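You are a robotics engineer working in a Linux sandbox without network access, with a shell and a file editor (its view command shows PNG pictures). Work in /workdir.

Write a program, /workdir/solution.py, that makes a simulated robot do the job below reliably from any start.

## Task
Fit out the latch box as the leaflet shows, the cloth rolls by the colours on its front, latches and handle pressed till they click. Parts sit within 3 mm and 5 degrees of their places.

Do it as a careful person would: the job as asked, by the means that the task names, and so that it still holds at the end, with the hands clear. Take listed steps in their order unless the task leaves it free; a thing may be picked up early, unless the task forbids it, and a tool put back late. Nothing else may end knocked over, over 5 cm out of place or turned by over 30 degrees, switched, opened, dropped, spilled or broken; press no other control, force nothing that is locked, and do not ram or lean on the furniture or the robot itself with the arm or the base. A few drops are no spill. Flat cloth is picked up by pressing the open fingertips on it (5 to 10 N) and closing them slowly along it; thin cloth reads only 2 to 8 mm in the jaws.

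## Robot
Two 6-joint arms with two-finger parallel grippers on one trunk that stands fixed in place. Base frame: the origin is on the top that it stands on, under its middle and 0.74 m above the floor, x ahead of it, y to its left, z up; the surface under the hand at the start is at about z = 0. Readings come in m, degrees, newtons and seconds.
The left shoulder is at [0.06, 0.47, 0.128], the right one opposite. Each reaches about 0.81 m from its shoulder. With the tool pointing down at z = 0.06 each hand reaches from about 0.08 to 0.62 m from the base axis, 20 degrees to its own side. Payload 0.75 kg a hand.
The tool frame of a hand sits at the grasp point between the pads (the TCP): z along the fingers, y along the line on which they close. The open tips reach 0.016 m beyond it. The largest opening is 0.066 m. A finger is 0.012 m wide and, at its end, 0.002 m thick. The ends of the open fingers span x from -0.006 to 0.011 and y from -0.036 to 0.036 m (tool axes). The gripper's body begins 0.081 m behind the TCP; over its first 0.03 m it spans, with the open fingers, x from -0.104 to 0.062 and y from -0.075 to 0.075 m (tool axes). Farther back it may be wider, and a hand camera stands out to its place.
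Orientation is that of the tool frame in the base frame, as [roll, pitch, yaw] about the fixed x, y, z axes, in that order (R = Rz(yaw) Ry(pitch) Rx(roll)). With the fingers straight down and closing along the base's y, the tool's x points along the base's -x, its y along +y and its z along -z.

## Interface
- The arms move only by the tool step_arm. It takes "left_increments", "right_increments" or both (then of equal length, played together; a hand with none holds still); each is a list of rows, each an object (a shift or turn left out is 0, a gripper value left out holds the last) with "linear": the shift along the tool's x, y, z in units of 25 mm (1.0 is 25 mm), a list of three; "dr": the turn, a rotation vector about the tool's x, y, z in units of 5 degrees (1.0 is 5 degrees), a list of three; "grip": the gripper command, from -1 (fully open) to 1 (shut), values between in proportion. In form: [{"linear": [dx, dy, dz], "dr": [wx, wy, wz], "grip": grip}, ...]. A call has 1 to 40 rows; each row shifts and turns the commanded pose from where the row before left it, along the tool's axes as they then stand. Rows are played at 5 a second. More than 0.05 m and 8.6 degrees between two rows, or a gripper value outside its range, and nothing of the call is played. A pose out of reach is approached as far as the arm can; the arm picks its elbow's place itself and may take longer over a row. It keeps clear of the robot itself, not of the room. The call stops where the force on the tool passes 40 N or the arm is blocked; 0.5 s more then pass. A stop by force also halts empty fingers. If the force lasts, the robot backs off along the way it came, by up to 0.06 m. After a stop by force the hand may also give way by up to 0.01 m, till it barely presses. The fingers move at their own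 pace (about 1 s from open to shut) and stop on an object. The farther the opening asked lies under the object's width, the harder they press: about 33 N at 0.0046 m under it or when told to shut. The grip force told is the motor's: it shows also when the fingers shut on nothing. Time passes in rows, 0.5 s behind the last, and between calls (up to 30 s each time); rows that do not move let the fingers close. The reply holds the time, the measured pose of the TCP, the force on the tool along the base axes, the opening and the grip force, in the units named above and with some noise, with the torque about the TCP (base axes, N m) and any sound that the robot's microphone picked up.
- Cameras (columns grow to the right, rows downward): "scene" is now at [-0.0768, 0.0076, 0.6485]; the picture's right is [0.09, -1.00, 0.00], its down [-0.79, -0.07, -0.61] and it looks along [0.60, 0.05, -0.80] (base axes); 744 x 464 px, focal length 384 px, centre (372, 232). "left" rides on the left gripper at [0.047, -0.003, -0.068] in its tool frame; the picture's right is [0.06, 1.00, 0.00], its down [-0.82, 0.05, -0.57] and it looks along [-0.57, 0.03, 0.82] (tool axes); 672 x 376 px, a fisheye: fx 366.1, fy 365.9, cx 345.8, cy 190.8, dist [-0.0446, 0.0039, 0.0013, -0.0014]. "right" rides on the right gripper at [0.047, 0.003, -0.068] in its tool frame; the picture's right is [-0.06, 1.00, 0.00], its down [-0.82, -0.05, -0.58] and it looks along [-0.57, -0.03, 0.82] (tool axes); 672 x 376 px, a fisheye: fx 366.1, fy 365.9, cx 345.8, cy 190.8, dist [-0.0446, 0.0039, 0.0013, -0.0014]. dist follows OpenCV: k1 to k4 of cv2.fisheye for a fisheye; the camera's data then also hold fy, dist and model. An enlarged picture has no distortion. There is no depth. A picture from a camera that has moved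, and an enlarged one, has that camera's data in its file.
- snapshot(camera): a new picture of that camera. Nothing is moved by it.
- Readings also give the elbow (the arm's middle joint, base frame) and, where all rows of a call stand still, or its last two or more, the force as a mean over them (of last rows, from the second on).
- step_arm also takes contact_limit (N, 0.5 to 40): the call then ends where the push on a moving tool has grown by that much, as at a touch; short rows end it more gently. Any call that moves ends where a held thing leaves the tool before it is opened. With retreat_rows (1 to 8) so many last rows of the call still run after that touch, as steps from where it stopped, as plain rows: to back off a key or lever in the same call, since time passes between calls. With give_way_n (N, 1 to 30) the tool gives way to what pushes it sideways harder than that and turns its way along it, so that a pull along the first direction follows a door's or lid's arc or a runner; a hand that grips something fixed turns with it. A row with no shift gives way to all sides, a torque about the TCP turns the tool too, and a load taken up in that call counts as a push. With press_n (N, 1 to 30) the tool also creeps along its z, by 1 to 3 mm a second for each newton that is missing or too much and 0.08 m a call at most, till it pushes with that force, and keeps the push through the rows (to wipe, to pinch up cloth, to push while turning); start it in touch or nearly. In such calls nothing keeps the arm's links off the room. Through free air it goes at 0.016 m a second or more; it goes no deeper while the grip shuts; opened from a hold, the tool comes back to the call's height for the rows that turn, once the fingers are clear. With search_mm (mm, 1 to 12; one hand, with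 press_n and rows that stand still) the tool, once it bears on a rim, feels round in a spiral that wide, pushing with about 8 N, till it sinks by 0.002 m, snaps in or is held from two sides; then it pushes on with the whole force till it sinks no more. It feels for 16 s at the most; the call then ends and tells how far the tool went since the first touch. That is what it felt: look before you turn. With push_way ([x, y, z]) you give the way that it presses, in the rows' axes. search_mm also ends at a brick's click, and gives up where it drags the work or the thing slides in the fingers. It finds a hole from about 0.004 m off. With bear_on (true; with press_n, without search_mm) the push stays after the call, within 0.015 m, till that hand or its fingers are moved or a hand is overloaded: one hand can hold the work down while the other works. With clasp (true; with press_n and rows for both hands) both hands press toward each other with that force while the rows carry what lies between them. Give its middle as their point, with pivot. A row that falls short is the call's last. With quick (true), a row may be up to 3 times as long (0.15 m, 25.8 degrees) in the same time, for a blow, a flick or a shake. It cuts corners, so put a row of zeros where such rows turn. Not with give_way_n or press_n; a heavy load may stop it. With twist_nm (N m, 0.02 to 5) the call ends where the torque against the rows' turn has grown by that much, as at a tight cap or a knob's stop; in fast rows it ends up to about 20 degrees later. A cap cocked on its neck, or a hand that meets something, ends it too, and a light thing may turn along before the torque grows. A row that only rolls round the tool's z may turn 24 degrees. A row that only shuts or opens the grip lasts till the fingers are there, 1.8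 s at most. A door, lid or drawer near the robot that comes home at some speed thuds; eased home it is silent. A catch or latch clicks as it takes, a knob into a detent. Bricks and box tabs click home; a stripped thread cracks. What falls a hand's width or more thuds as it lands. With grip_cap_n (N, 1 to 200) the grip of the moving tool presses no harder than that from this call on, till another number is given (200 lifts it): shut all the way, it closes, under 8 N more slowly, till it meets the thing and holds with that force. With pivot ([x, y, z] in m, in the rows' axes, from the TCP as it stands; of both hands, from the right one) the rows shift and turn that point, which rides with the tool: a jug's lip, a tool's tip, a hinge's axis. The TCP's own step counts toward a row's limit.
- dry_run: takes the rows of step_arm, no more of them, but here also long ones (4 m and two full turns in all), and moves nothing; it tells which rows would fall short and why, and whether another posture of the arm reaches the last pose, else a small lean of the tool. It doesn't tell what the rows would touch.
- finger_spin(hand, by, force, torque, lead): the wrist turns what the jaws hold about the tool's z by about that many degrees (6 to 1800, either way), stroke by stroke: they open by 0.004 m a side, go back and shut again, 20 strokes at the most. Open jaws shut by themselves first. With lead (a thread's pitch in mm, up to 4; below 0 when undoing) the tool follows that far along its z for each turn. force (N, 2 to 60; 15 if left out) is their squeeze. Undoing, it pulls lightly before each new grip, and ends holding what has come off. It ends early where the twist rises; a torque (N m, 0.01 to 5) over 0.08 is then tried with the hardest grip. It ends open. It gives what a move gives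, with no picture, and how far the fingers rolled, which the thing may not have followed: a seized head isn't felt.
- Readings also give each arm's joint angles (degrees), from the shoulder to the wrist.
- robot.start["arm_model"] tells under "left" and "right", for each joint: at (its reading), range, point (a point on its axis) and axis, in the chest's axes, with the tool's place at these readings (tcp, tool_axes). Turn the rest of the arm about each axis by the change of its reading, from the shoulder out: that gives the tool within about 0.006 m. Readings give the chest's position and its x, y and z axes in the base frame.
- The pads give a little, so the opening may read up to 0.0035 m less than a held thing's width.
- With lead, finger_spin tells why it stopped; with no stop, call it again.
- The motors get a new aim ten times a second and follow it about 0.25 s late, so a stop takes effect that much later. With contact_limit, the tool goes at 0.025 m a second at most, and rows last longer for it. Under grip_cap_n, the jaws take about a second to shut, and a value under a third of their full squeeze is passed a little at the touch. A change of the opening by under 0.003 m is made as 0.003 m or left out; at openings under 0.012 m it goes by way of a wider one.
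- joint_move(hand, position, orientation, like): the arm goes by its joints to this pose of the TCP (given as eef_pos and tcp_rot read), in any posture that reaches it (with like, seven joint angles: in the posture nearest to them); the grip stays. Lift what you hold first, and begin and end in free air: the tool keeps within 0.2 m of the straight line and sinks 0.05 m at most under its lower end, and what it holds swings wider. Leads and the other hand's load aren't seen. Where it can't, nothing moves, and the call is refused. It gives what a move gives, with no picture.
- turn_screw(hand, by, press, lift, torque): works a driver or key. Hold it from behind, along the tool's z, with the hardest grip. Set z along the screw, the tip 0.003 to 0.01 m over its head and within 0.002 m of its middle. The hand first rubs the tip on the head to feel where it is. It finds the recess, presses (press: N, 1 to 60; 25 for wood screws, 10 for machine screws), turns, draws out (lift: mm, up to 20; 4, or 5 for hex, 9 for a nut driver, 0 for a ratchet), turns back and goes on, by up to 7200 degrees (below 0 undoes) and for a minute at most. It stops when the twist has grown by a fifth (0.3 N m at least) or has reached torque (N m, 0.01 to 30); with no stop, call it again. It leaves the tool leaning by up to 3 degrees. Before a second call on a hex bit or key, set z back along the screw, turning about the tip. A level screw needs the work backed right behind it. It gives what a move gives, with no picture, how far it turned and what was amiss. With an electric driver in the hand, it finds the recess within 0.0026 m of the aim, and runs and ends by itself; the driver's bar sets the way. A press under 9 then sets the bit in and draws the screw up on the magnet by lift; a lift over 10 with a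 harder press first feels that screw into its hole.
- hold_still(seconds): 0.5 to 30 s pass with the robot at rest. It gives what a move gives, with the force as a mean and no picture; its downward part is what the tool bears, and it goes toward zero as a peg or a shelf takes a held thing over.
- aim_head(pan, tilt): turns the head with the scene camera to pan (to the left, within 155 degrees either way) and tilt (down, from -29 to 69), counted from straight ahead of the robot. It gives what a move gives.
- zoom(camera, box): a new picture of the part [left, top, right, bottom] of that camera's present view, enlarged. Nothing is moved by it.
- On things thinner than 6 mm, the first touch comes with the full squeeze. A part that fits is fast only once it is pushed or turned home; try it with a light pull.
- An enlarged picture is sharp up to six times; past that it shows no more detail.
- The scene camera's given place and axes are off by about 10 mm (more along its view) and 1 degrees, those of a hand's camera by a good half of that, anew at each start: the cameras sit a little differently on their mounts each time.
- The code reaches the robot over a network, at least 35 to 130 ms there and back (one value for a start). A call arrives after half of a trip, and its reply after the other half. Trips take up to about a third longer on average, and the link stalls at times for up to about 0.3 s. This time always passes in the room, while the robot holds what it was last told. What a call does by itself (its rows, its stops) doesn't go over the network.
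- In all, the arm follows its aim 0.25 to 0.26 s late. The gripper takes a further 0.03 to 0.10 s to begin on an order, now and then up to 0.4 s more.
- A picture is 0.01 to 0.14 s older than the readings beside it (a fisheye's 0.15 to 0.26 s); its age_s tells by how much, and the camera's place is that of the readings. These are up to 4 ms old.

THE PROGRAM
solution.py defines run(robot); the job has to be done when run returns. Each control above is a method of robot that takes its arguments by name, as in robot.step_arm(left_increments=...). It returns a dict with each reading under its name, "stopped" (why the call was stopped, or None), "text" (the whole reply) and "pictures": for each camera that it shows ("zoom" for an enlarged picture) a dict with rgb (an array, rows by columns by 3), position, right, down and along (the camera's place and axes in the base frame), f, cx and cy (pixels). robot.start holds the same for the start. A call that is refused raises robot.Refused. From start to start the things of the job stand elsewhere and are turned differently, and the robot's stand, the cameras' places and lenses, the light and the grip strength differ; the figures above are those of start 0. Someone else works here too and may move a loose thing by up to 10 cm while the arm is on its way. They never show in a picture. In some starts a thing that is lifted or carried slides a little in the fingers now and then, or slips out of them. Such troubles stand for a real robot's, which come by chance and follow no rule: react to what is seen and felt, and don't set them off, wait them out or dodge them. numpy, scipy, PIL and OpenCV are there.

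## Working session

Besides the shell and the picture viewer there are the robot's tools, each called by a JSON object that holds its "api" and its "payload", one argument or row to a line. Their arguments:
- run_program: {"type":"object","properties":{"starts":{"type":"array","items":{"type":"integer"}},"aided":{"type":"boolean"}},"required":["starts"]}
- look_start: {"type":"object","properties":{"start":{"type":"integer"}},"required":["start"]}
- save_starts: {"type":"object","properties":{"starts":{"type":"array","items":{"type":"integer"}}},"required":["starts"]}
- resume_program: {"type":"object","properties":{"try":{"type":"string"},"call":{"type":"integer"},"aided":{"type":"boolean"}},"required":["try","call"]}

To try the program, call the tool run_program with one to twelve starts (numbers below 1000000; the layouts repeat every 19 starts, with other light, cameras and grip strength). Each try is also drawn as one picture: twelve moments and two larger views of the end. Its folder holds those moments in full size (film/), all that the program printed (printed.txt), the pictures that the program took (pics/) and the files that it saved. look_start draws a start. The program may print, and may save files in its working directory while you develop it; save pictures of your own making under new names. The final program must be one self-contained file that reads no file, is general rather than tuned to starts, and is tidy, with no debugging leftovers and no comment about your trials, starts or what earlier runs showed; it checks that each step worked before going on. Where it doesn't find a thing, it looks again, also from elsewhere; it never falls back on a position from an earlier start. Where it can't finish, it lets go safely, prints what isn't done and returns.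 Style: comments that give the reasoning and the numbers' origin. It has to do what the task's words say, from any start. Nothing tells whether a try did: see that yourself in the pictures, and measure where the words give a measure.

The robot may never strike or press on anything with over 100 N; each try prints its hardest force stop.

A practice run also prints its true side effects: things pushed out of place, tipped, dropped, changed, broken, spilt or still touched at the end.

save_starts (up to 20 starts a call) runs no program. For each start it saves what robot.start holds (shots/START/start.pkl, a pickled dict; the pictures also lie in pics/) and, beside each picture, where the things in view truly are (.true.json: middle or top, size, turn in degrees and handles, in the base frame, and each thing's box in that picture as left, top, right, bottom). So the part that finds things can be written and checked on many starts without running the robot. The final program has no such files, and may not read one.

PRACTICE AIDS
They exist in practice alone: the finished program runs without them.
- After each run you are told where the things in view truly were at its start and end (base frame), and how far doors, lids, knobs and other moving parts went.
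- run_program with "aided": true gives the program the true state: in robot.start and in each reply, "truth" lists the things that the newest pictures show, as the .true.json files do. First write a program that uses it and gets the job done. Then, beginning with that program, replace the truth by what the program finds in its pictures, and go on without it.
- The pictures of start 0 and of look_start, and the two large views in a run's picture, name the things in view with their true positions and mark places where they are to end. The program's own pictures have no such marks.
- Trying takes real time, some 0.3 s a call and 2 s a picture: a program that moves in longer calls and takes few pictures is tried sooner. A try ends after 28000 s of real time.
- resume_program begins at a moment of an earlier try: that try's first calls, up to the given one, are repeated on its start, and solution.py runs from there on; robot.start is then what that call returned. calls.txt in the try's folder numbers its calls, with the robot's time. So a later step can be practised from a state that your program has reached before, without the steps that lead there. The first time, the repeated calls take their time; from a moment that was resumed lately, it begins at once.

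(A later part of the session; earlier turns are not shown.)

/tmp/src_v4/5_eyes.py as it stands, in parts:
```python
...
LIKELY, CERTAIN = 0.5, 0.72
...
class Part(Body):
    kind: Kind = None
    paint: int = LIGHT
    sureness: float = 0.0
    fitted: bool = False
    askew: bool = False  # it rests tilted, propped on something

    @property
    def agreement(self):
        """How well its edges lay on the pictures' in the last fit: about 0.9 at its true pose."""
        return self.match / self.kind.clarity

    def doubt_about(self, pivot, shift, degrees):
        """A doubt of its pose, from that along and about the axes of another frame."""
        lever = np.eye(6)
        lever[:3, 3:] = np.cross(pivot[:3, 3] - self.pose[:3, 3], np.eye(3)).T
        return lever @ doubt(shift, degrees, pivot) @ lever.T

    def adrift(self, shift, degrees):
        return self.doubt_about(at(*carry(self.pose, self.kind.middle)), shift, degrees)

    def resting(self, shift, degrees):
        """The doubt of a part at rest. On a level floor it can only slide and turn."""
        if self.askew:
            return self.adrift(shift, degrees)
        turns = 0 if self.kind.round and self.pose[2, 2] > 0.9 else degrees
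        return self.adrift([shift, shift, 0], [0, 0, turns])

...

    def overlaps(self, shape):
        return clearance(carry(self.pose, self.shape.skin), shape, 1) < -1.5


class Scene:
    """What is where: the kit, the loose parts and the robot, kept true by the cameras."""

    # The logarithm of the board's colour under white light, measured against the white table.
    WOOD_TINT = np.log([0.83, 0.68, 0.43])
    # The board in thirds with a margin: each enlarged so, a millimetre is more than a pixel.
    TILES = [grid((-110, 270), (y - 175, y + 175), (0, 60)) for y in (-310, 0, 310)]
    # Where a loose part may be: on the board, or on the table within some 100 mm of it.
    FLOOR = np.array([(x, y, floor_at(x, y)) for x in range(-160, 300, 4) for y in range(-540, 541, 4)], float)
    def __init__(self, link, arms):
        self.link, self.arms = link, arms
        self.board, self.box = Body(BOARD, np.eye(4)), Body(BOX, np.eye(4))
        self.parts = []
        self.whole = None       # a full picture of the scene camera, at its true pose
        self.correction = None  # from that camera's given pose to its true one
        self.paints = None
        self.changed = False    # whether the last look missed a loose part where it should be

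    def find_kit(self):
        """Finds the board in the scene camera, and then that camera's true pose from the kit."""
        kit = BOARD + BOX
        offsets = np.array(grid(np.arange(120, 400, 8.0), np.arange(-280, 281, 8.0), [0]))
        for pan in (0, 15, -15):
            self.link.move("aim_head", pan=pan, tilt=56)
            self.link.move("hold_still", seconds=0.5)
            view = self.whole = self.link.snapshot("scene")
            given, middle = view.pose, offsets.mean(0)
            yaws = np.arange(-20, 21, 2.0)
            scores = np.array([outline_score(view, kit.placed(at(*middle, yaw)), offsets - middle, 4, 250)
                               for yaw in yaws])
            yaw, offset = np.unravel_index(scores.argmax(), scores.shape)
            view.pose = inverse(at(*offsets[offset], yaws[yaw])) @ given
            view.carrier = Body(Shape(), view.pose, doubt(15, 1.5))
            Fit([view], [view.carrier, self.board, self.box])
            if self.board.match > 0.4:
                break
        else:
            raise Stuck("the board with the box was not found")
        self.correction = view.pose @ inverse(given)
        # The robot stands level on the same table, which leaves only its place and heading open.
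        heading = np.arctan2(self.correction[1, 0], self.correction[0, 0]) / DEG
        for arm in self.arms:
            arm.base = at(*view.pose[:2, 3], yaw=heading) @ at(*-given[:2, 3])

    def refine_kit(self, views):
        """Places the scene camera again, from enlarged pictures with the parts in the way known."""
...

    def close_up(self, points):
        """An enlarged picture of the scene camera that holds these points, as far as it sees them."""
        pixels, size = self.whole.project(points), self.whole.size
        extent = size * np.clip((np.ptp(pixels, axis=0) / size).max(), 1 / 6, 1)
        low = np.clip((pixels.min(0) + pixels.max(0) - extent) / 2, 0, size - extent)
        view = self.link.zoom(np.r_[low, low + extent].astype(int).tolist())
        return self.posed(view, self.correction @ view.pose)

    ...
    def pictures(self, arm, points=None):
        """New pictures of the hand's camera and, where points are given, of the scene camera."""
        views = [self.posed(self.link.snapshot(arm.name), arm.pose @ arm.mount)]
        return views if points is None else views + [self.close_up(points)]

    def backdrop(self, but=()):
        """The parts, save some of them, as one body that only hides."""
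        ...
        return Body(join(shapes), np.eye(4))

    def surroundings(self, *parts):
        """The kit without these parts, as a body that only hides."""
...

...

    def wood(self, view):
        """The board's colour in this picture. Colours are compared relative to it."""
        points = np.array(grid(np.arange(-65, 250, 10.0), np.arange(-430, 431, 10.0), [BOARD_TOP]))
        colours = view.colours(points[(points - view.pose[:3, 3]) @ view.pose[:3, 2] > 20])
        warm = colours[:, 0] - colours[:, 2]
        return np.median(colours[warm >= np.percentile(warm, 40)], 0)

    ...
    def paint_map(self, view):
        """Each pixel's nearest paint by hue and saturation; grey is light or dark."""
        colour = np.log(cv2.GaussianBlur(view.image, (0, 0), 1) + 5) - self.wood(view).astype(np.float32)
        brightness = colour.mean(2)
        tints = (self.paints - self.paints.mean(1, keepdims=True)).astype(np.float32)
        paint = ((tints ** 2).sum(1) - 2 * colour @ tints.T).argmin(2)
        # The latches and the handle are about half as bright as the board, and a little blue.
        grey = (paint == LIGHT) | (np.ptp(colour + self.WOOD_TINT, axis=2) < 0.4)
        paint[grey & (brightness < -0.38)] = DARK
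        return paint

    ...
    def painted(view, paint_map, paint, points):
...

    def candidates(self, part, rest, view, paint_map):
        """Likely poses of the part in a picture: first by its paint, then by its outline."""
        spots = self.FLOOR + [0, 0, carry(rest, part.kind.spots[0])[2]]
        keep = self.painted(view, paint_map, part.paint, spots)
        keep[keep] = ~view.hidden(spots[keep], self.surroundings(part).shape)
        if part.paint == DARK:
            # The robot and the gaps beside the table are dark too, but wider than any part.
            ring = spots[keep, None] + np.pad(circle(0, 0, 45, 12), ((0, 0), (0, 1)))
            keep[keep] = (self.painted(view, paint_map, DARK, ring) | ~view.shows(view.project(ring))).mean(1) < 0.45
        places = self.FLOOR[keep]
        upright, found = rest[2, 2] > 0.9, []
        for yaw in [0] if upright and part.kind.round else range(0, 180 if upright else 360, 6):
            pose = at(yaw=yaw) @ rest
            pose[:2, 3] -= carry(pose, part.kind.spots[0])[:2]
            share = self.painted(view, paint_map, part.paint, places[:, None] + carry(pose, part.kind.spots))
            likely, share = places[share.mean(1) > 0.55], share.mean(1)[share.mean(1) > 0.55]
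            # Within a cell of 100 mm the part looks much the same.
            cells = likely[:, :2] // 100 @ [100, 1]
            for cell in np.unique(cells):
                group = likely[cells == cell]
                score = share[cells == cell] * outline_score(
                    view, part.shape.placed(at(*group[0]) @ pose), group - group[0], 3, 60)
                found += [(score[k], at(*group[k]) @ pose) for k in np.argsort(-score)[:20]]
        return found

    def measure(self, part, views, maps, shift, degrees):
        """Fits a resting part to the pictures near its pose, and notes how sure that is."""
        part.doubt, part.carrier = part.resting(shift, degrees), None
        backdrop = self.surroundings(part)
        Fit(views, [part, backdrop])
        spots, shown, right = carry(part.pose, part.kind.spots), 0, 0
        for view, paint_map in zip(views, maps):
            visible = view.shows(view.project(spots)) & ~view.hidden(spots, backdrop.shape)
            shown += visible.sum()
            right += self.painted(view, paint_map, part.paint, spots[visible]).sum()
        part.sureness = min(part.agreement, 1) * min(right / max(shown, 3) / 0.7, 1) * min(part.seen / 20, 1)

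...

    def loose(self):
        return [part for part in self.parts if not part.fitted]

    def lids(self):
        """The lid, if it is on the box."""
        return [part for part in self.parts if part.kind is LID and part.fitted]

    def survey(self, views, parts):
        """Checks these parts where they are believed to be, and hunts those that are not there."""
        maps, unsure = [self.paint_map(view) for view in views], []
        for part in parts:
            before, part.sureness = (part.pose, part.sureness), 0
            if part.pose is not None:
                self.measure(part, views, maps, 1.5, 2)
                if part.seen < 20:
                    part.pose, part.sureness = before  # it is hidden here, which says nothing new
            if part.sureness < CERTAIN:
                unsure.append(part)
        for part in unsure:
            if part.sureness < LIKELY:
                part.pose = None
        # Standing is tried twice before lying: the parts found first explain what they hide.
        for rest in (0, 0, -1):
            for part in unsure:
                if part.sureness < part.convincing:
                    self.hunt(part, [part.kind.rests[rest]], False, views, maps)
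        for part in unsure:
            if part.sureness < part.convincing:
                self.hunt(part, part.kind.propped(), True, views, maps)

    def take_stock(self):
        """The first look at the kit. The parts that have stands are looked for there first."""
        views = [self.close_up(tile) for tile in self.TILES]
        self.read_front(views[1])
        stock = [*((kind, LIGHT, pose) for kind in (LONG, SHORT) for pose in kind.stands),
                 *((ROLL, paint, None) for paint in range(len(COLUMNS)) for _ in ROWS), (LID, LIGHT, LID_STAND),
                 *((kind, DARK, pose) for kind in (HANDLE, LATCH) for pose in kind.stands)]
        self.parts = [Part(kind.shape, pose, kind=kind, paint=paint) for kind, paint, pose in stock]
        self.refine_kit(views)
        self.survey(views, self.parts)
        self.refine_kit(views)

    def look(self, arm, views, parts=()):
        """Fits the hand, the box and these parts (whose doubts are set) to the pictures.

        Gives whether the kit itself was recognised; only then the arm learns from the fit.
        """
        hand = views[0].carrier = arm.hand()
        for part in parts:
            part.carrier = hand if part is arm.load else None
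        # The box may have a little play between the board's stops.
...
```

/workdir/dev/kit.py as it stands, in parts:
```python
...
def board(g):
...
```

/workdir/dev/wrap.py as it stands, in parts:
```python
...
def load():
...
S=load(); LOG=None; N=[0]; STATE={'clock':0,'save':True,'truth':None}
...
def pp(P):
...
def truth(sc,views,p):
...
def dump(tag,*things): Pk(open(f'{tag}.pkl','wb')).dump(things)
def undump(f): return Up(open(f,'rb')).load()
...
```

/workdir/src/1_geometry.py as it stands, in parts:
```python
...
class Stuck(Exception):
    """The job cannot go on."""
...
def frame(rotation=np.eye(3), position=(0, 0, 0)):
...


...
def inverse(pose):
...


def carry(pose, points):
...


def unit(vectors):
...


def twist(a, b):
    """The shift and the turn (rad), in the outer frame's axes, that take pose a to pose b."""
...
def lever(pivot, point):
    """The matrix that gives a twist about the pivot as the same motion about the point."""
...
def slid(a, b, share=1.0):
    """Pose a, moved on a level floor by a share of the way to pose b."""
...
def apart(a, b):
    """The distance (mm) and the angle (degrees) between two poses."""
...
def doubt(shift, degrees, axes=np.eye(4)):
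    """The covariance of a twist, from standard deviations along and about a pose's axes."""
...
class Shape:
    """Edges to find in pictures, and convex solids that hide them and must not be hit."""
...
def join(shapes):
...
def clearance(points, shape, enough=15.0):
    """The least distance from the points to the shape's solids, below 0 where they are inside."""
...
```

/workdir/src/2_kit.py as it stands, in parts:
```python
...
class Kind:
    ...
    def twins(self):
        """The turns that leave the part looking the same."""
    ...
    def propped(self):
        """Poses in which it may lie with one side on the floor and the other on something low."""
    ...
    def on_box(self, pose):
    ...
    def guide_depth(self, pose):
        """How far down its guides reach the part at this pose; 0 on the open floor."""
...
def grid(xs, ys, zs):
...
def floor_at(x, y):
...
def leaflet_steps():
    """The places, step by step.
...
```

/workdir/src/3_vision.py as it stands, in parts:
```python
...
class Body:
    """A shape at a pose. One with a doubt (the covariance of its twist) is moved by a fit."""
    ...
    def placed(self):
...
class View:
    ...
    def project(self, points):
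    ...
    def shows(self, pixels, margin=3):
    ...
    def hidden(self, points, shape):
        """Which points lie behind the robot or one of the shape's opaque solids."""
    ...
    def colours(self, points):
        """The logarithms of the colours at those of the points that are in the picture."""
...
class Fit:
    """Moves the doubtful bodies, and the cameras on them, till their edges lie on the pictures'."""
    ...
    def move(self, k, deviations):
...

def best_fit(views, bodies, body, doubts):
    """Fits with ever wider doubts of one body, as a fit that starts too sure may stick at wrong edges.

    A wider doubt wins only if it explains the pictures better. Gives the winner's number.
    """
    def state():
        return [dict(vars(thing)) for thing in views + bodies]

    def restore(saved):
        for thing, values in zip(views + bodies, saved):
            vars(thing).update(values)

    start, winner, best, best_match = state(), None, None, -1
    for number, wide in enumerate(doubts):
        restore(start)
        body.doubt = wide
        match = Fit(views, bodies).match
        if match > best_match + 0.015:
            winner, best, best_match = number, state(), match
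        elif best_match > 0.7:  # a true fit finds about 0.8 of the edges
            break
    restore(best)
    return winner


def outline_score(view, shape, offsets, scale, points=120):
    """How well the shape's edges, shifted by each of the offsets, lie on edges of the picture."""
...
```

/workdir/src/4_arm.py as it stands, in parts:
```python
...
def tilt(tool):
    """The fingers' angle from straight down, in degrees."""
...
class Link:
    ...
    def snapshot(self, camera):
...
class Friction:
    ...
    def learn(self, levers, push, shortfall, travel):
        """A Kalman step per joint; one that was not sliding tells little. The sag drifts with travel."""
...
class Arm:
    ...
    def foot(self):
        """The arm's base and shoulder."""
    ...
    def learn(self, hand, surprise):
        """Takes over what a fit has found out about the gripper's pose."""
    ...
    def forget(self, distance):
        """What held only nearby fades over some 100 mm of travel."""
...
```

```bash
cd /workdir; python3 - <<'E'
f='src/5_eyes.py'
s=open(f).read()
def sub(a,b):
    global s
    assert s.count(a)==1,(a[:70],s.count(a)); s=s.replace(a,b)
def between(a,b,new):
    global s
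    i=s.index(a); j=s.index(b,i) if b else len(s); s=s[:i]+new+s[j:]
sub('''    fitted: bool = False
    askew: bool = False  # it rests tilted, propped on something
''','''    fitted: bool = False
    clicked: bool = False
    askew: bool = False  # it rests tilted, propped on something
    misses: list = field(default_factory=list)  # poses at which a hand's camera did not find it
''')
between('    def doubt_about(','    def adrift(','''    def doubt_about(self, pivot, shift, degrees):
        """A doubt of its pose, from that along and about the axes of another frame."""
        effect = lever(pivot[:3, 3], self.pose[:3, 3])
        return effect @ doubt(shift, degrees, pivot) @ effect.T

''')
sub('''        if self.askew:
            return self.adrift(shift, degrees)
''','''        if self.askew or self.kind.snaps and self.kind.on_box(self.pose):
            return self.adrift(shift, degrees)
''')
between('    def overlaps(','class Scene:','''    def overlaps(self, shape):
        return clearance(carry(self.pose, self.shape.skin), shape, 1) < -1.5


''')
sub('''        self.parts = []
        self.whole = None ''','''        self.parts, self.steps = [], leaflet_steps()
        self.whole = None ''')
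between('    def find_kit(self):','    def close_up(','''    def loose(self):
        return [part for part in self.parts if not part.fitted]

    def lids(self):
        """The lid, if it is on the box."""
        return [part for part in self.parts if part.kind is LID and part.fitted]

    def open_places(self):
        return [[place for place in step if place.part is None] for step in self.steps]

    def target(self, place):
        """The handle goes by the lid, and a latch by the lid's and the box's slots together."""
        pose = self.box.pose @ place.pose
        for lid in self.lids():
            by_lid = min((lid.pose @ twin @ at(z=-LID_Z) @ place.pose for twin in LID.twins()),
                         key=lambda other: apart(other, pose)[1])
            pose = slid(pose, by_lid, 0.5 if place.kind is LATCH else 1)
        return pose

    def seats(self, kind):
        """The poses in which guides hold such a part: its open places and its stands."""
        return [self.target(place) for step in self.open_places() for place in step if place.kind is kind] + kind.stands

    # ---- the cameras

    def find_kit(self):
        """Finds the board in the scene camera, and then that camera's true pose from the kit."""
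        kit = BOARD + BOX
        offsets = np.array(grid(np.arange(120, 400, 8.0), np.arange(-280, 281, 8.0), [0]))
        for pan in (0, 15, -15):
            self.link.move("aim_head", pan=pan, tilt=56)
            self.link.move("hold_still", seconds=0.5)
            view = self.whole = self.link.snapshot("scene")
            given, middle = view.pose, offsets.mean(0)
            yaws = np.arange(-20, 21, 2.0)
            scores = np.array([outline_score(view, kit.placed(at(*middle, yaw)), offsets - middle, 4, 250)
                               for yaw in yaws])
            yaw, offset = np.unravel_index(scores.argmax(), scores.shape)
            self.correction = inverse(at(*offsets[offset], yaws[yaw]))
            view.pose = self.correction @ given
            self.place_camera([view], (15, 8, 25))
            if self.board.match > 0.4:
                return
        raise Stuck("the board with the box was not found")

    def place_camera(self, views, spreads):
        """Fits the scene camera to the kit, from doubts of so many mm and a tenth as many degrees."""
        given, camera = inverse(self.correction) @ self.whole.pose, Body(Shape(), self.whole.pose)
        for view in views:
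            view.carrier = camera
        self.box.doubt = doubt([0.7, 0.7, 0], [0, 0, 0.3])
        best_fit(views, [camera, self.box, self.board, self.backdrop()], camera,
                 [doubt(spread, spread / 10) for spread in spreads], enough=1)
        self.whole.pose, self.correction = camera.pose, camera.pose @ inverse(given)
        # The robot stands level on the same table, which leaves only its place and heading open.
        heading = np.arctan2(self.correction[1, 0], self.correction[0, 0]) / DEG
        for arm in self.arms:
            arm.base = at(*camera.pose[:2, 3], yaw=heading) @ at(*-given[:2, 3])

''')
sub('''    def wood(self, view):''','''    # ---- colours

    def wood(self, view):''')
sub("brightness < -0.38","brightness < -0.42")
sub('''    def candidates(self, part, rest, view, paint_map):''','''    # ---- finding the parts

    def candidates(self, part, rest, view, paint_map):''')
sub('''                found += [(score[k], at(*group[k]) @ pose) for k in np.argsort(-score)[:20]]
        return found
''','''                found += [(score[k], at(*group[k]) @ pose) for k in np.argsort(-score)[:20]]
        return found

    def on_floor(self, part, rests, views, maps):
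        """The candidates of all the pictures, the likeliest first."""
        found = [item for rest in rests for view, paint_map in zip(views, maps)
                 for item in self.candidates(part, rest, view, paint_map)]
        return [pose for _, pose in sorted(found, key=lambda item: -item[0])]
''')
between('    def measure(','    def take_stock(','''    def judge(self, part, views, maps):
        """Notes how sure a part's pose is after a fit. Each time that it was not there counts against it."""
        spots, screen = carry(part.pose, part.kind.spots), self.surroundings(part).shape
        shown = right = 0
        for view, paint_map in zip(views, maps):
            visible = view.shows(view.project(spots)) & ~view.hidden(spots, screen)
            shown += visible.sum()
            right += self.painted(view, paint_map, part.paint, spots[visible]).sum()
        misses = sum(np.less(part.kind.apart(part.pose, pose), (8, 20)).all() for pose in part.misses)
        shares = part.agreement, right / max(shown, 3) / 0.7, part.seen / 20
        part.sureness = np.minimum(shares, 1).prod() * 0.85 ** misses

    def measure(self, part, views, maps, shift, degrees):
        """Fits a resting part to the pictures near its pose."""
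        part.doubt, part.carrier = part.resting(shift, degrees), None
        Fit(views, [part, self.surroundings(part)])
        self.judge(part, views, maps)

    def prop_up(self, part, views, maps):
        """Fits a part at any tilt. Its distance from the camera follows from its touching something."""
        supports = self.surroundings(*self.loose()).shape + TABLE
        for shift, degrees in ((3, 10), (1.5, 4)):
            self.measure(part, views, maps, shift, degrees)
            ray, skin = unit(part.pose[:3, 3] - views[0].pose[:3, 3]), carry(part.pose, part.shape.skin)
            way = next((way for way in range(-40, 40) if clearance(skin + way * ray, supports, 1) < 0), 0)
            part.pose = at(*way * ray) @ part.pose
        self.measure(part, views, maps, 0.3, 1)
        # Its low end has to be down on the floor, or on a stand's rail.
        x, y, z = min(carry(part.pose, part.shape.skin), key=lambda point: point[2])
        part.sureness *= z < floor_at(x, y) + 10

    def hunt(self, part, poses, views, maps, askew=False):
        """Tries the first few of the poses that are free for a likelier one than the part has."""
        taken = [carry(other.pose, other.kind.spots[0])
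                 for other in self.parts if other is not part and other.pose is not None]
        feet = join(arm.foot() for arm in self.arms)
        tried, best = [], (part.sureness, part.pose, part.askew)
        for pose in poses:
            if len(tried) == 6 or best[0] > part.convincing:
                break
            if (any(np.linalg.norm(carry(pose, part.kind.spots[0]) - spot) < 18 for spot in taken)
                    or any(np.less(apart(pose, other), 10).all() for other in tried)
                    or clearance(pose[None, :3, 3] + [0, 0, 10], feet) < 15):
                continue
            tried.append(pose)
            part.pose, part.askew = pose, askew
            if askew:
                self.prop_up(part, views, maps)
            else:
                self.measure(part, views, maps, 2.5, 3)
            guided = not askew and part.kind.guide_depth(part.pose)
            if part.sureness > max(best[0] + 0.03, LIKELY) and (guided or not part.overlaps(self.surroundings(part).shape)):
                best = (part.sureness, part.pose, askew)
        part.sureness, part.pose, part.askew = best

    def survey(self, views, parts):
        """Checks these parts where they are believed to be, and hunts those that are not there."""
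        maps, unsure = [self.paint_map(view) for view in views], []
        for part in parts:
            before, part.sureness = (part.pose, part.sureness), 0
            if part.pose is not None:
                self.measure(part, views, maps, 1.5, 2)
                if part.seen < 20:
                    part.pose, part.sureness = before  # it is hidden here, which says nothing new
            if part.sureness < CERTAIN:
                unsure.append(part)
        for part in unsure:
            if part.sureness < LIKELY:
                part.pose = None

        def wanted():
            return (part for part in unsure if part.sureness < part.convincing)

        for part in wanted():
            self.hunt(part, self.seats(part.kind), views, maps)
        # Standing is tried twice before lying: the parts found first explain what they hide.
        for rest in (0, 0, -1):
            for part in wanted():
                self.hunt(part, self.on_floor(part, [part.kind.rests[rest]], views, maps), views, maps)
        for part in wanted():
            self.hunt(part, self.on_floor(part, part.kind.propped(), views, maps), views, maps, askew=True)

''')
sub('''        self.refine_kit(views)
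        self.survey(views, self.parts)
        self.refine_kit(views)
''','''        self.place_camera(views, (2, 8, 20))
        self.survey(views, self.parts)
        self.place_camera(views, (2, 6))  # once more, now that it is known what the parts hide
''')
between('    def look(',None,'''    # ---- looking with a hand

    def look(self, arm, views, parts=()):
        """Fits the hand, the box and these parts (whose doubts are set) to the pictures.

        Gives whether the kit itself was recognised; only then the arm learns from the fit.
        """
        hand = views[0].carrier = Body(Shape(), arm.pose)
        for part in parts:
            part.carrier = hand if part is arm.load else None
        # The box may have a little play between the board's stops.
        self.box.doubt = doubt([0.2, 0.2, 0], [0, 0, 0.08])
        box_before = self.box.pose
        # The box's own edges are faint and come in pairs, so the dividers in it are a great help.
        known = [part for part in self.parts if part.pose is not None and part not in parts
                 and (not part.fitted or part.kind in (LONG, SHORT) and not self.lids())]
        landmarks = [self.box, self.board, *(Body(part.shape, part.pose) for part in known)]
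        surprises = (0, 1, 6)
        winner = best_fit(views, [hand, *landmarks, *parts, self.backdrop(but=[*parts, *known])],
                          hand, [arm.doubt(surprise) for surprise in surprises])
        seen = sum(body.seen for body in landmarks)
        recognised = seen > 100 and sum(body.seen * body.match for body in landmarks) > 0.5 * seen
        self.changed = recognised and any(body.seen > 60 and body.match < 0.2 and not part.fitted
                                          for part, body in zip(known, landmarks[2:]))
        if recognised:
            arm.learn(hand, surprises[winner])
        else:
            self.box.pose = box_before
        # What counts for the next move is where the parts are as seen from the hand.
        for thing in (*parts, views[0]):
            thing.pose, thing.carrier = arm.pose @ inverse(hand.pose) @ thing.pose, None
        return recognised

    def sight(self, arm, views, part, doubts):
        """Finds a part by the first doubt, or by a wider one if that explains the pictures clearly better."""
        part.doubt = doubts[0]
        lids = [lid for lid in self.lids() if lid is not part]
        for lid in lids:
            lid.doubt = lid.resting(0.3, 0.1)
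        self.look(arm, views, [part, *lids])
        for wider in doubts[1:]:
            trial = Body(part.shape, part.pose, wider)
            Fit(views, [trial, self.surroundings(part)])
            if trial.match > part.match + 0.08 and trial.seen > 0.7 * part.seen:
                part.pose, part.match = trial.pose, trial.match
            if part.agreement > 0.75:
                break


''')
open(f,'w').write(s)
f='src/3_vision.py'; s=open(f).read()
sub("def best_fit(views, bodies, body, doubts):","def best_fit(views, bodies, body, doubts, enough=0.7):")
sub('''    A wider doubt wins only if it explains the pictures better. Gives the winner's number.
''','''    A wider doubt wins only if it explains the pictures better; a true fit finds about 0.8 of the
    edges. Gives the winner's number.
''')
sub("elif best_match > 0.7:  # a true fit finds about 0.8 of the edges","elif best_match > enough:")
open(f,'w').write(s)
E
cat > /tmp/r1.py <<'E'
# replay of the sightings of old runs with the new arm filter
import sys; sys.path.insert(0,'/workdir/dev')
from wrap import *
def upgrade(arm,old):
    arm.errors=np.zeros((5,6)); e=old
    arm.errors[0,:3]=e[:3]; arm.errors[1]=e[3:9]; arm.errors[2]=e[9:15]; arm.errors[4]=e[15:]
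    arm.covariance=S.Arm.FIRST_DOUBT/30
    arm.covariance[24:,24:]=S.Arm.NEARBY
out=[]
for s in sys.argv[1:]:
    st={}; lastpose={}
    for f in sorted(glob.glob(f'/workdir/runs/019_start{s}/sights/*.pkl'))[:150]:
        sc,arm,views,part,doubts,meta=undump(f); sc.steps=S.leaflet_steps(); part.misses=[]
        for a in sc.arms:
            upgrade(a,a.errors)
        old=arm.pose
        if arm.name in st:
            arm.errors,arm.covariance=st[arm.name]; arm.forget(np.dot(S.apart(lastpose[arm.name],arm.pose),(1,3)))
        ch=arm.pose@S.inverse(old); views[0].pose=ch@views[0].pose
        if part is arm.load: part.pose=ch@part.pose
        cap={}; b0=S.best_fit
        def bf(v,b,h,d,**k):
            p0=h.pose; w=b0(v,b,h,d,**k); L=[x for x in b if not isinstance(x,S.Part)]
            cap.update(w=w,e=S.twist(p0,h.pose),m=sum(x.seen*x.match for x in L)/max(sum(x.seen for x in L),1)); return w
        S.best_fit=bf; t=time.process_time(); sc.sight(arm,views,part,doubts); S.best_fit=b0; t=time.process_time()-t
        st[arm.name]=(arm.errors,arm.covariance); lastpose[arm.name]=arm.pose
        pm=sc.paint_map(views[0]); sc.judge(part,views[:1],[pm])
        STATE['origin']=meta['origin']
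        out.append(dict(f=f,kind=part.kind.name,by=meta['by'],ag=part.agreement,sure=part.sureness,t=t,err=truth(sc,views,part),z=part.pose[2,3],**cap))
    pickle.dump(out,open(f'/tmp/r1_{sys.argv[1]}.pkl','wb'))
E
(timeout 570 python3 /tmp/r1.py 23 31 > /tmp/r1a.txt 2>&1 &) ; timeout 560 python3 /tmp/r1.py 33 25 2>&1 | tail -5; sleep 10; tail -5 /tmp/r1a.txt
```

```text
(no output)
```

```bash
cd /workdir; cat > /tmp/r1b.py <<'E'
import pickle,numpy as np,re,collections
np.set_printoptions(precision=2,suppress=True,linewidth=200)
R=pickle.load(open('/tmp/r1_23.pkl','rb'))+pickle.load(open('/tmp/r1_33.pkl','rb'))
for s in ('23','25','31','33'):
    r=[x for x in R if 'start'+s in x['f']]
    if not r: continue
    print(s,len(r),'winners',np.bincount([x['w'] for x in r]),'match pct',np.percentile([x['m'] for x in r],[0,2,10,50]),'corr',np.percentile([np.linalg.norm(x['e'][:3]) for x in r],[50,90,100]),'t %.1f'%np.mean([x['t'] for x in r]))
G=collections.defaultdict(list)
for x in R: G[x['kind'],x['by']].append(x)
for k,r in sorted(G.items()):
    E=np.array([np.array(x['err'][5:-1].split(),float) for x in r if x['err']]).reshape(-1,3)
    print(k[0][:6],k[1][:22].ljust(22),len(r),'ag',np.percentile([x['ag'] for x in r],[0,10,50]),'sure',np.percentile([x['sure'] for x in r],[0,10,50]),'err',np.percentile(np.linalg.norm(E,axis=1),[50,90,100]) if len(E) else '')
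E
python3 /tmp/r1b.py
```

```text
23 150 winners [142   7   1] match pct [0.64 0.72 0.77 0.82] corr [0.36 0.92 3.12] t 1.0
25 144 winners [137   5   2] match pct [0.62 0.69 0.75 0.82] corr [0.36 1.25 8.49] t 1.1
31 150 winners [146   4] match pct [0.72 0.73 0.76 0.8 ] corr [0.38 0.98 4.15] t 1.0
33 150 winners [145   5] match pct [0.53 0.67 0.71 0.76] corr [0.33 0.73 2.25] t 1.1
cloth  see_held/put           181 ag [0.66 0.75 0.85] sure [0.   0.11 0.81] err [0.91 1.68 2.48]
cloth  see_resting/grasp      109 ag [0.47 0.61 0.89] sure [0.   0.5  0.89] err [0.65 4.61 5.62]
cloth  see_resting/release    43 ag [0.62 0.67 0.77] sure [0.   0.63 0.77] err [0.67 0.94 0.99]
latch see_resting/grasp      1 ag [0.94 0.94 0.94] sure [0.94 0.94 0.94] err 
lid see_held/put           4 ag [1.08 1.09 1.13] sure [0.26 0.26 0.52] err [0.44 0.7  0.81]
lid see_resting/grasp      2 ag [0.71 0.74 0.86] sure [0.71 0.74 0.85] err [0.22 0.28 0.3 ]
lid see_resting/release    1 ag [1.05 1.05 1.05] sure [1. 1. 1.] err [0.52 0.52 0.52]
long d see_held/put           19 ag [0.77 0.77 0.85] sure [0. 0. 0.] err [0.51 1.06 1.99]
long d see_resting/grasp      8 ag [0.7  0.78 0.87] sure [0.   0.   0.75] err [0.16 0.47 0.58]
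long d see_resting/release    4 ag [0.83 0.84 0.89] sure [0. 0. 0.] err [0.46 0.5  0.5 ]
short  see_held/put           135 ag [0.66 0.71 0.77] sure [0.   0.   0.61] err [1.06 4.65 6.43]
short  see_resting/grasp      61 ag [0.11 0.2  0.86] sure [0.   0.   0.78] err [  0.45  88.91 163.67]
short  see_resting/release    26 ag [0.7  0.78 0.85] sure [0.   0.05 0.84] err [0.74 2.16 3.31]
```

```bash
cd /workdir; cat >> /tmp/r1b.py <<'E'
print()
for s in ('23','25','31','33'):
  for k in (('cloth roll','see_held/put'),('cloth roll','see_resting/release'),('cloth roll','see_resting/grasp')):
    for lo,hi in ((0,30),(30,200)):
      E=np.array([np.array(x['err'][5:-1].split(),float) for x in G[k] if x['err'] and 'start'+s in x['f'] and lo<x['z']<hi]).reshape(-1,3)
      if len(E): print(s,k[1][-8:],lo,len(E),'mean',np.median(E,0),'sd',E.std(0))
E
python3 /tmp/r1b.py | tail -17
cat > /tmp/r2.py <<'E'
import sys; sys.path.insert(0,'/workdir/dev')
from wrap import *
exec(open('/tmp/r1.py').read().split('out=[]')[0].split('from wrap import *')[1])
for s in (23,31,33):
    for f in sorted(glob.glob(f'/workdir/runs/019_start{s}/sights/*.pkl'))[150:]:
        sc,arm,views,part,doubts,meta=undump(f); sc.steps=S.leaflet_steps(); part.misses=[]
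        if part.paint!=S.DARK or 'grasp' not in meta['by']: continue
        for a in sc.arms: upgrade(a,a.errors)
        sc.sight(arm,views,part,doubts); r=[]
        for v in views: sc.judge(part,[v],[sc.paint_map(v)]); r.append(part.sureness)
        print(s,f[-7:-4],part.kind.name,pp(part.pose),part.seen,'%.2f'%part.agreement,np.array(r))
E
python3 /tmp/r2.py
```

```text
23 held/put 0 22 mean [ 0.05  0.05 -0.8 ] sd [0.44 0.49 0.43]
23 held/put 30 24 mean [ 0.1 -0.1 -0.5] sd [0.33 0.3  0.39]
23 /release 0 11 mean [-0.4  0.  -0.5] sd [0.4  0.27 0.  ]
23 ng/grasp 0 22 mean [-0.1  0.2 -0.5] sd [0.19 0.15 0.04]
25 held/put 0 20 mean [-0.1  -0.1  -0.55] sd [0.37 0.25 0.4 ]
25 held/put 30 21 mean [-0.4 -0.2 -1. ] sd [0.28 0.3  0.49]
25 /release 0 10 mean [-0.45 -0.2  -0.5 ] sd [0.42 0.32 0.  ]
25 ng/grasp 0 41 mean [ 0.1  0.1 -0.5] sd [0.6  0.68 1.96]
31 held/put 0 27 mean [ 0.4  0.1 -1. ] sd [0.39 0.38 0.43]
31 held/put 30 24 mean [ 0.3 -0.1 -1.2] sd [0.34 0.27 0.46]
31 /release 0 9 mean [ 0.2  0.  -0.5] sd [0.24 0.31 0.  ]
31 ng/grasp 0 25 mean [ 0.   0.3 -0.5] sd [0.28 0.19 0.04]
33 held/put 0 20 mean [ 0.1 -0.1 -0.4] sd [0.49 0.34 0.38]
33 held/put 30 20 mean [ 0.15 -0.1  -0.6 ] sd [0.35 0.26 0.5 ]
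33 /release 0 10 mean [ 0.05  0.   -0.5 ] sd [0.32 0.29 0.  ]
33 ng/grasp 0 20 mean [ 0.   0.4 -0.5] sd [0.15 0.2  0.04]
23 172 latch (-18.8 -388.2 12.6 | -59.6 6.3 -10.3) 122 0.82 [0.39]
23 178 latch (59.9 -399.9 11.4 | -0.0 0.0 -0.3) 100 0.94 [0.94 0.94]
23 179 latch (60.1 -400.0 11.4 | 0.0 0.0 -0.2) 88 0.93 [0.93]
23 183 latch (-143.7 117.7 8.0 | -90.0 -0.0 179.9) 160 0.91 [0. 0.]
23 184 latch (-143.5 117.8 8.0 | -90.0 0.0 -179.9) 143 0.89 [0.42]
23 194 latch (-1.7 143.4 72.3 | -1.4 -4.6 179.1) 112 0.64 [0.64 0.64]
23 217 latch (-50.2 299.6 24.5 | -81.8 -30.1 -105.9) 207 0.00 [0. 0.]
23 222 latch (5.2 -122.4 51.9 | 51.2 -5.3 -4.5) 64 0.60 [0. 0.]
23 227 latch (8.5 -123.5 56.2 | 55.4 -15.4 -12.1) 58 0.66 [0. 0.]
23 248 latch (8.7 132.4 42.9 | -62.3 -9.3 12.1) 71 0.46 [0.   0.17]
23 269 latch (9.5 135.9 45.7 | -61.3 0.4 -0.4) 71 0.63 [0.  0.6]
23 274 latch (1.1 -132.6 40.1 | 62.4 0.3 0.1) 70 0.45 [0. 0.]
23 279 latch (0.5 -132.5 41.3 | 62.8 0.3 0.0) 69 0.43 [0. 0.]
23 284 latch (-2.4 -128.8 41.3 | -62.3 0.5 179.4) 53 0.30 [0. 0.]
31 208 latch (57.8 -367.0 10.0 | -0.0 -0.0 -12.1) 134 0.88 [0.88 0.88]
31 209 latch (57.7 -366.8 10.0 | 0.0 -0.0 -12.0) 123 0.77 [0.77]
31 215 latch (-20.1 -399.9 11.4 | -0.0 0.0 -0.4) 102 0.88 [0.88 0.42]
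31 218 latch (-20.2 -399.8 11.4 | -0.0 0.0 -0.2) 101 0.93 [0.93 0.74]
31 221 latch (-20.1 -399.9 11.4 | -0.0 0.0 -0.4) 100 0.91 [0.91 0.87]
31 224 latch (-20.1 -399.9 11.4 | -0.0 0.0 -0.3) 101 0.90 [0.9  0.86]
31 227 latch (-20.1 -399.9 11.4 | -0.0 0.0 -0.4) 111 0.91 [0.91 0.72]
31 228 latch (-20.2 -400.0 11.4 | -0.0 0.0 -0.1) 89 0.92 [0.92]
31 242 latch (4.5 -134.2 41.8 | 63.3 -5.0 -2.4) 59 0.53 [0. 0.]
31 261 latch (7.3 128.9 47.1 | -57.7 -2.3 0.1) 59 0.77 [0. 0.]
31 262 latch (5.2 127.1 42.4 | -59.4 -5.0 0.9) 40 0.55 [0.]
31 265 latch (-148.6 116.4 8.0 | -90.0 0.0 -179.7) 153 0.79 [0. 0.]
31 266 latch (-148.3 116.7 8.0 | -90.0 -0.0 -179.7) 120 0.82 [0.39]
31 271 latch (-2.1 144.1 71.9 | -2.9 -3.9 -179.0) 105 0.56 [0.56 0.56]
31 276 latch (5.8 -130.2 55.2 | 59.3 -7.6 -6.1) 70 0.47 [0. 0.]
31 277 latch (4.7 -146.0 29.3 | 53.2 -3.1 -2.1) 92 0.71 [0.]
33 177 latch (-20.3 -400.0 11.4 | 0.0 -0.0 -0.4) 118 0.94 [0.94 0.94]
33 178 latch (-20.2 -400.1 11.4 | 0.0 0.0 -0.2) 96 0.84 [0.84]
33 185 latch (59.7 -399.8 11.4 | 0.0 0.0 179.4) 116 0.79 [0.79 0.79]
33 188 latch (59.7 -399.7 11.4 | 0.0 0.0 179.7) 108 0.76 [0.76 0.76]
33 189 latch (60.0 -399.4 11.4 | -0.0 -0.0 179.7) 97 0.78 [0.12]
33 195 latch (-143.7 -178.1 7.5 | 90.0 0.1 179.8) 153 0.72 [0.   0.72]
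33 196 latch (-143.7 -181.5 7.5 | 90.0 0.1 179.7) 99 0.83 [0.]
33 201 latch (-2.1 144.9 70.6 | -2.2 -2.2 -179.0) 106 0.66 [0.66 0.66]
33 202 latch (-1.6 144.3 70.6 | -2.2 -2.2 -179.5) 87 0.85 [0.85]
33 206 handle (108.0 -290.1 10.0 | 0.0 0.0 -140.4) 178 0.94 [0.94 0.94]
33 207 handle (108.4 -290.1 10.0 | -0.0 -0.0 -140.5) 115 0.94 [0.94]
```

```bash
cd /workdir; cat > /tmp/r3.py <<'E'
import sys; sys.path.insert(0,'/workdir/dev')
from wrap import *
for s in (23,31,33):
    W={'left':[],'right':[],'scene':[]}; L=[]
    for f in sorted(glob.glob(f'/workdir/runs/019_start{s}/sights/*.pkl')):
        k=int(f[-7:-4])
        if k%3 and k<170: continue
        sc,arm,views,part,doubts,meta=undump(f)
        for v,n in zip(views,(arm.name,'scene')):
            try: w=sc.wood(v); W[n].append(w)
            except Exception: continue
            if part.paint==S.DARK and 'grasp' in meta['by'] and part.pose[2,3]<20:
                c=v.colours(S.carry(part.pose,part.kind.spots))
                if len(c): L.append((n,k,np.median(c,0),w))
    for n,w in W.items(): w=np.array(w); print(s,n,len(w),np.median(w,0),'brightness pct',np.percentile(w.mean(1),[0,10,50,90,100]))
    for n in W:
        print('  dark',n,np.array([(c-np.median(W[n],0)).mean() for m,k,c,w in L if m==n]))
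E
python3 /tmp/r3.py
```

```text
23 left 50 [4.62 4.49 4.14] brightness pct [3.33 3.45 4.45 4.86 4.95]
23 right 32 [4.55 4.52 4.4 ] brightness pct [3.41 3.58 4.49 4.65 4.79]
23 scene 70 [4.8  4.71 4.52] brightness pct [4.09 4.57 4.68 4.87 4.91]
  dark left [-0.34 -0.36]
  dark right [-0.64 -0.6  -0.54 -0.43]
  dark scene [-0.85 -0.91 -0.73]
31 left 76 [4.61 4.53 4.32] brightness pct [3.51 3.66 4.46 4.74 4.93]
31 right 37 [4.33 4.23 4.09] brightness pct [3.31 3.52 4.21 4.76 4.84]
31 scene 91 [4.69 4.64 4.44] brightness pct [3.93 4.17 4.58 4.77 4.83]
  dark left [-0.55 -0.51]
  dark right [-0.6  -0.78 -0.03 -0.1  -0.04 -0.02  0.07 -0.27]
  dark scene [-0.92 -0.82 -0.84 -0.81 -0.83 -0.81 -0.73]
33 left 46 [4.64 4.62 4.42] brightness pct [3.6  3.74 4.57 4.82 4.88]
33 right 43 [4.71 4.64 4.45] brightness pct [3.57 3.86 4.59 4.8  4.9 ]
33 scene 76 [4.61 4.55 4.34] brightness pct [3.75 4.38 4.48 4.67 4.75]
  dark left [-1.14 -1.25]
  dark right [-0.7  -1.   -1.35 -1.29 -1.55 -0.71 -0.89]
  dark scene [-0.96 -1.05 -1.03 -0.69 -0.86]
```

```bash
cd /workdir; cat > /tmp/r3.py <<'E'
import sys; sys.path.insert(0,'/workdir/dev')
from wrap import *
def wood(sc,view):
    points = np.array(S.grid(np.arange(-65, 250, 10.0), np.arange(-430, 431, 10.0), [S.BOARD_TOP]))
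    points=points[((points - view.pose[:3, 3]) @ view.pose[:3, 2] > 20)&view.shows(view.project(points))]
    points=points[(np.abs(points[:,:2])>[65,160]).any(1)]
    points=points[~view.hidden(points,sc.surroundings().shape)]
    colours = view.colours(points)
    warm = colours[:, 0] - colours[:, 2]
    return np.median(colours[warm >= np.percentile(warm, 40)], 0),len(points)
for s in (23,31,33):
    W={'left':[],'right':[],'scene':[]}; L=[]
    for f in sorted(glob.glob(f'/workdir/runs/019_start{s}/sights/*.pkl')):
        k=int(f[-7:-4])
        if k%3 and k<170: continue
        sc,arm,views,part,doubts,meta=undump(f)
        for v,n in zip(views,(arm.name,'scene')):
            try: w,c=wood(sc,v)
            except Exception: continue
            if c<40: continue
            W[n].append(w)
            if part.paint==S.DARK and 'grasp' in meta['by'] and part.pose[2,3]<20:
                c=v.colours(S.carry(part.pose,part.kind.spots))
                if len(c): L.append((n,k,np.median(c,0),w))
    for n,w in W.items(): w=np.array(w); print(s,n,len(w),np.median(w,0),'brightness pct',np.percentile(w.mean(1),[0,10,50,90,100]))
    for n in W:
        print('  dark',n,np.array([(c-w).mean() for m,k,c,w in L if m==n]),np.array([c.mean() for m,k,c,w in L if m==n]))
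E
python3 /tmp/r3.py; python3 - <<'E'
import sys; sys.path.insert(0,'/workdir/tools')
import cv2,numpy as np
ims=[cv2.imread(f'/workdir/runs/019_start{s}/f{k:03d}.jpg')[:564] for s,k in ((31,215),(31,265),(23,183),(33,189))]
ims=[cv2.resize(i,None,fx=.6,fy=.6,interpolation=cv2.INTER_AREA)[:, :604] for i in ims]
cv2.imwrite('/tmp/m.jpg',np.vstack([np.hstack(ims[:2]),np.hstack(ims[2:])]))
E
```

```text
23 left 48 [5.07 4.89 4.58] brightness pct [4.65 4.73 4.84 4.96 5.02]
23 right 32 [4.96 4.83 4.55] brightness pct [4.31 4.59 4.78 4.91 4.99]
23 scene 66 [4.98 4.85 4.58] brightness pct [4.64 4.7  4.81 4.87 4.92]
  dark left [] []
  dark right [-0.74 -0.42 -0.66 -0.74] [3.85 3.89 3.95 4.06]
  dark scene [-0.84 -0.87] [3.83 3.77]
31 left 72 [4.98 4.86 4.54] brightness pct [4.58 4.7  4.8  4.88 4.94]
31 right 37 [4.99 4.88 4.62] brightness pct [4.56 4.61 4.83 4.95 5.06]
31 scene 77 [4.87 4.79 4.5 ] brightness pct [4.5  4.63 4.71 4.79 4.82]
  dark left [] []
  dark right [-1.27 -1.26 -0.57 -0.55 -0.55 -0.57 -0.52 -0.73] [3.62 3.44 4.19 4.12 4.18 4.2  4.29 3.95]
  dark scene [-0.99 -0.85 -0.88 -0.87 -0.89 -0.86] [3.68 3.78 3.75 3.78 3.76 3.78]
33 left 46 [5.02 4.94 4.65] brightness pct [4.62 4.73 4.87 4.93 5.01]
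33 right 42 [5.04 4.93 4.64] brightness pct [4.64 4.71 4.86 4.97 5.05]
33 scene 72 [4.79 4.69 4.42] brightness pct [4.45 4.48 4.63 4.7  4.78]
  dark left [-1.51 -1.71] [3.42 3.31]
  dark right [-0.94 -1.21 -1.61 -1.58 -1.78 -1.01 -1.09] [3.91 3.6  3.25 3.32 3.05 3.9  3.71]
  dark scene [-1.05 -0.99 -1.   -0.88 -1.02] [3.55 3.45 3.47 3.81 3.64]
```

View /tmp/m.jpg

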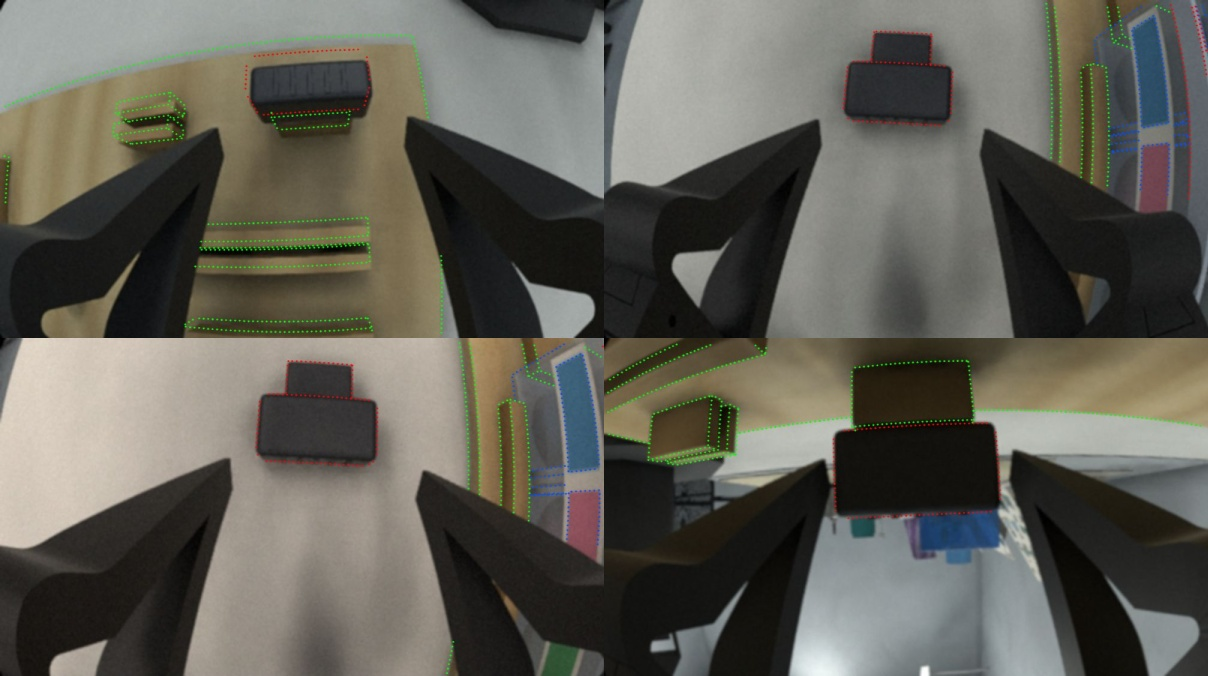

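```bash
cd /workdir; cat > /tmp/r4.py <<'E'
import sys; sys.path.insert(0,'/workdir/dev')
from wrap import *
def both(sc,view):
    P=sc.FLOOR[::11]; P=P[(P[:,0]<250)&((np.abs(P[:,:2])>[65,160]).any(1))]
    P=P[((P - view.pose[:3, 3]) @ view.pose[:3, 2] > 20)&view.shows(view.project(P))]
    P=P[~view.hidden(P,sc.surroundings().shape)]
    c=view.colours(P); t=P[:,2]==0
    if min(t.sum(),(~t).sum())>40: return np.median(c[~t],0)-np.median(c[t],0)
for s in (23,25,31,33):
    W={'left':[],'right':[],'scene':[]}
    for f in sorted(glob.glob(f'/workdir/runs/019_start{s}/sights/*.pkl'))[::3]:
        sc,arm,views,part,doubts,meta=undump(f)
        for v,n in zip(views,(arm.name,'scene')):
            d=both(sc,v)
            if d is not None: W[n].append(d)
    for n,w in W.items():
        if w: w=np.array(w); print(s,n,len(w),np.median(w,0),w.std(0), 'R-B sd %.2f'%(w[:,0]-w[:,2]).std())
    job,views,parts=undump(sorted(glob.glob(f'/workdir/runs/019_start{s}/survey*.pkl'))[1])
    print('   tiles',[both(job.scene,v) for v in views[:3]])
print(S.Scene.WOOD_TINT)
E
python3 /tmp/r4.py
```

```text
23 left 28 [-0.25 -0.36 -0.56] [0.18 0.15 0.09] R-B sd 0.12
23 right 8 [-0.19 -0.31 -0.53] [0.14 0.11 0.1 ] R-B sd 0.13
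23 scene 10 [-0.16 -0.29 -0.53] [0.08 0.08 0.09] R-B sd 0.04
   tiles [array([-0.18, -0.31, -0.56], dtype=float32), array([-0.3 , -0.36, -0.53], dtype=float32), array([-0.28, -0.37, -0.61], dtype=float32)]
25 left 22 [-0.31 -0.37 -0.5 ] [0.12 0.09 0.08] R-B sd 0.11
25 right 11 [-0.17 -0.29 -0.54] [0.14 0.09 0.03] R-B sd 0.13
25 scene 12 [-0.22 -0.3  -0.52] [0.06 0.06 0.06] R-B sd 0.04
   tiles [array([-0.19, -0.32, -0.56], dtype=float32), array([-0.31, -0.37, -0.53], dtype=float32), array([-0.19, -0.29, -0.52], dtype=float32)]
31 left 33 [-0.25 -0.38 -0.58] [0.13 0.11 0.08] R-B sd 0.09
31 right 12 [-0.21 -0.33 -0.57] [0.15 0.14 0.13] R-B sd 0.10
31 scene 12 [-0.16 -0.29 -0.53] [0.08 0.06 0.05] R-B sd 0.07
   tiles [array([-0.2 , -0.33, -0.56], dtype=float32), array([-0.13, -0.25, -0.47], dtype=float32), array([-0.11, -0.24, -0.5 ], dtype=float32)]
33 left 27 [-0.23 -0.33 -0.49] [0.09 0.06 0.04] R-B sd 0.11
33 right 13 [-0.25 -0.37 -0.55] [0.15 0.12 0.1 ] R-B sd 0.14
33 scene 7 [-0.19 -0.33 -0.55] [0.1  0.09 0.09] R-B sd 0.09
   tiles [array([-0.2 , -0.32, -0.61], dtype=float32), array([-0.29, -0.37, -0.55], dtype=float32), array([-0.28, -0.34, -0.54], dtype=float32)]
[-0.19 -0.39 -0.84]
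```

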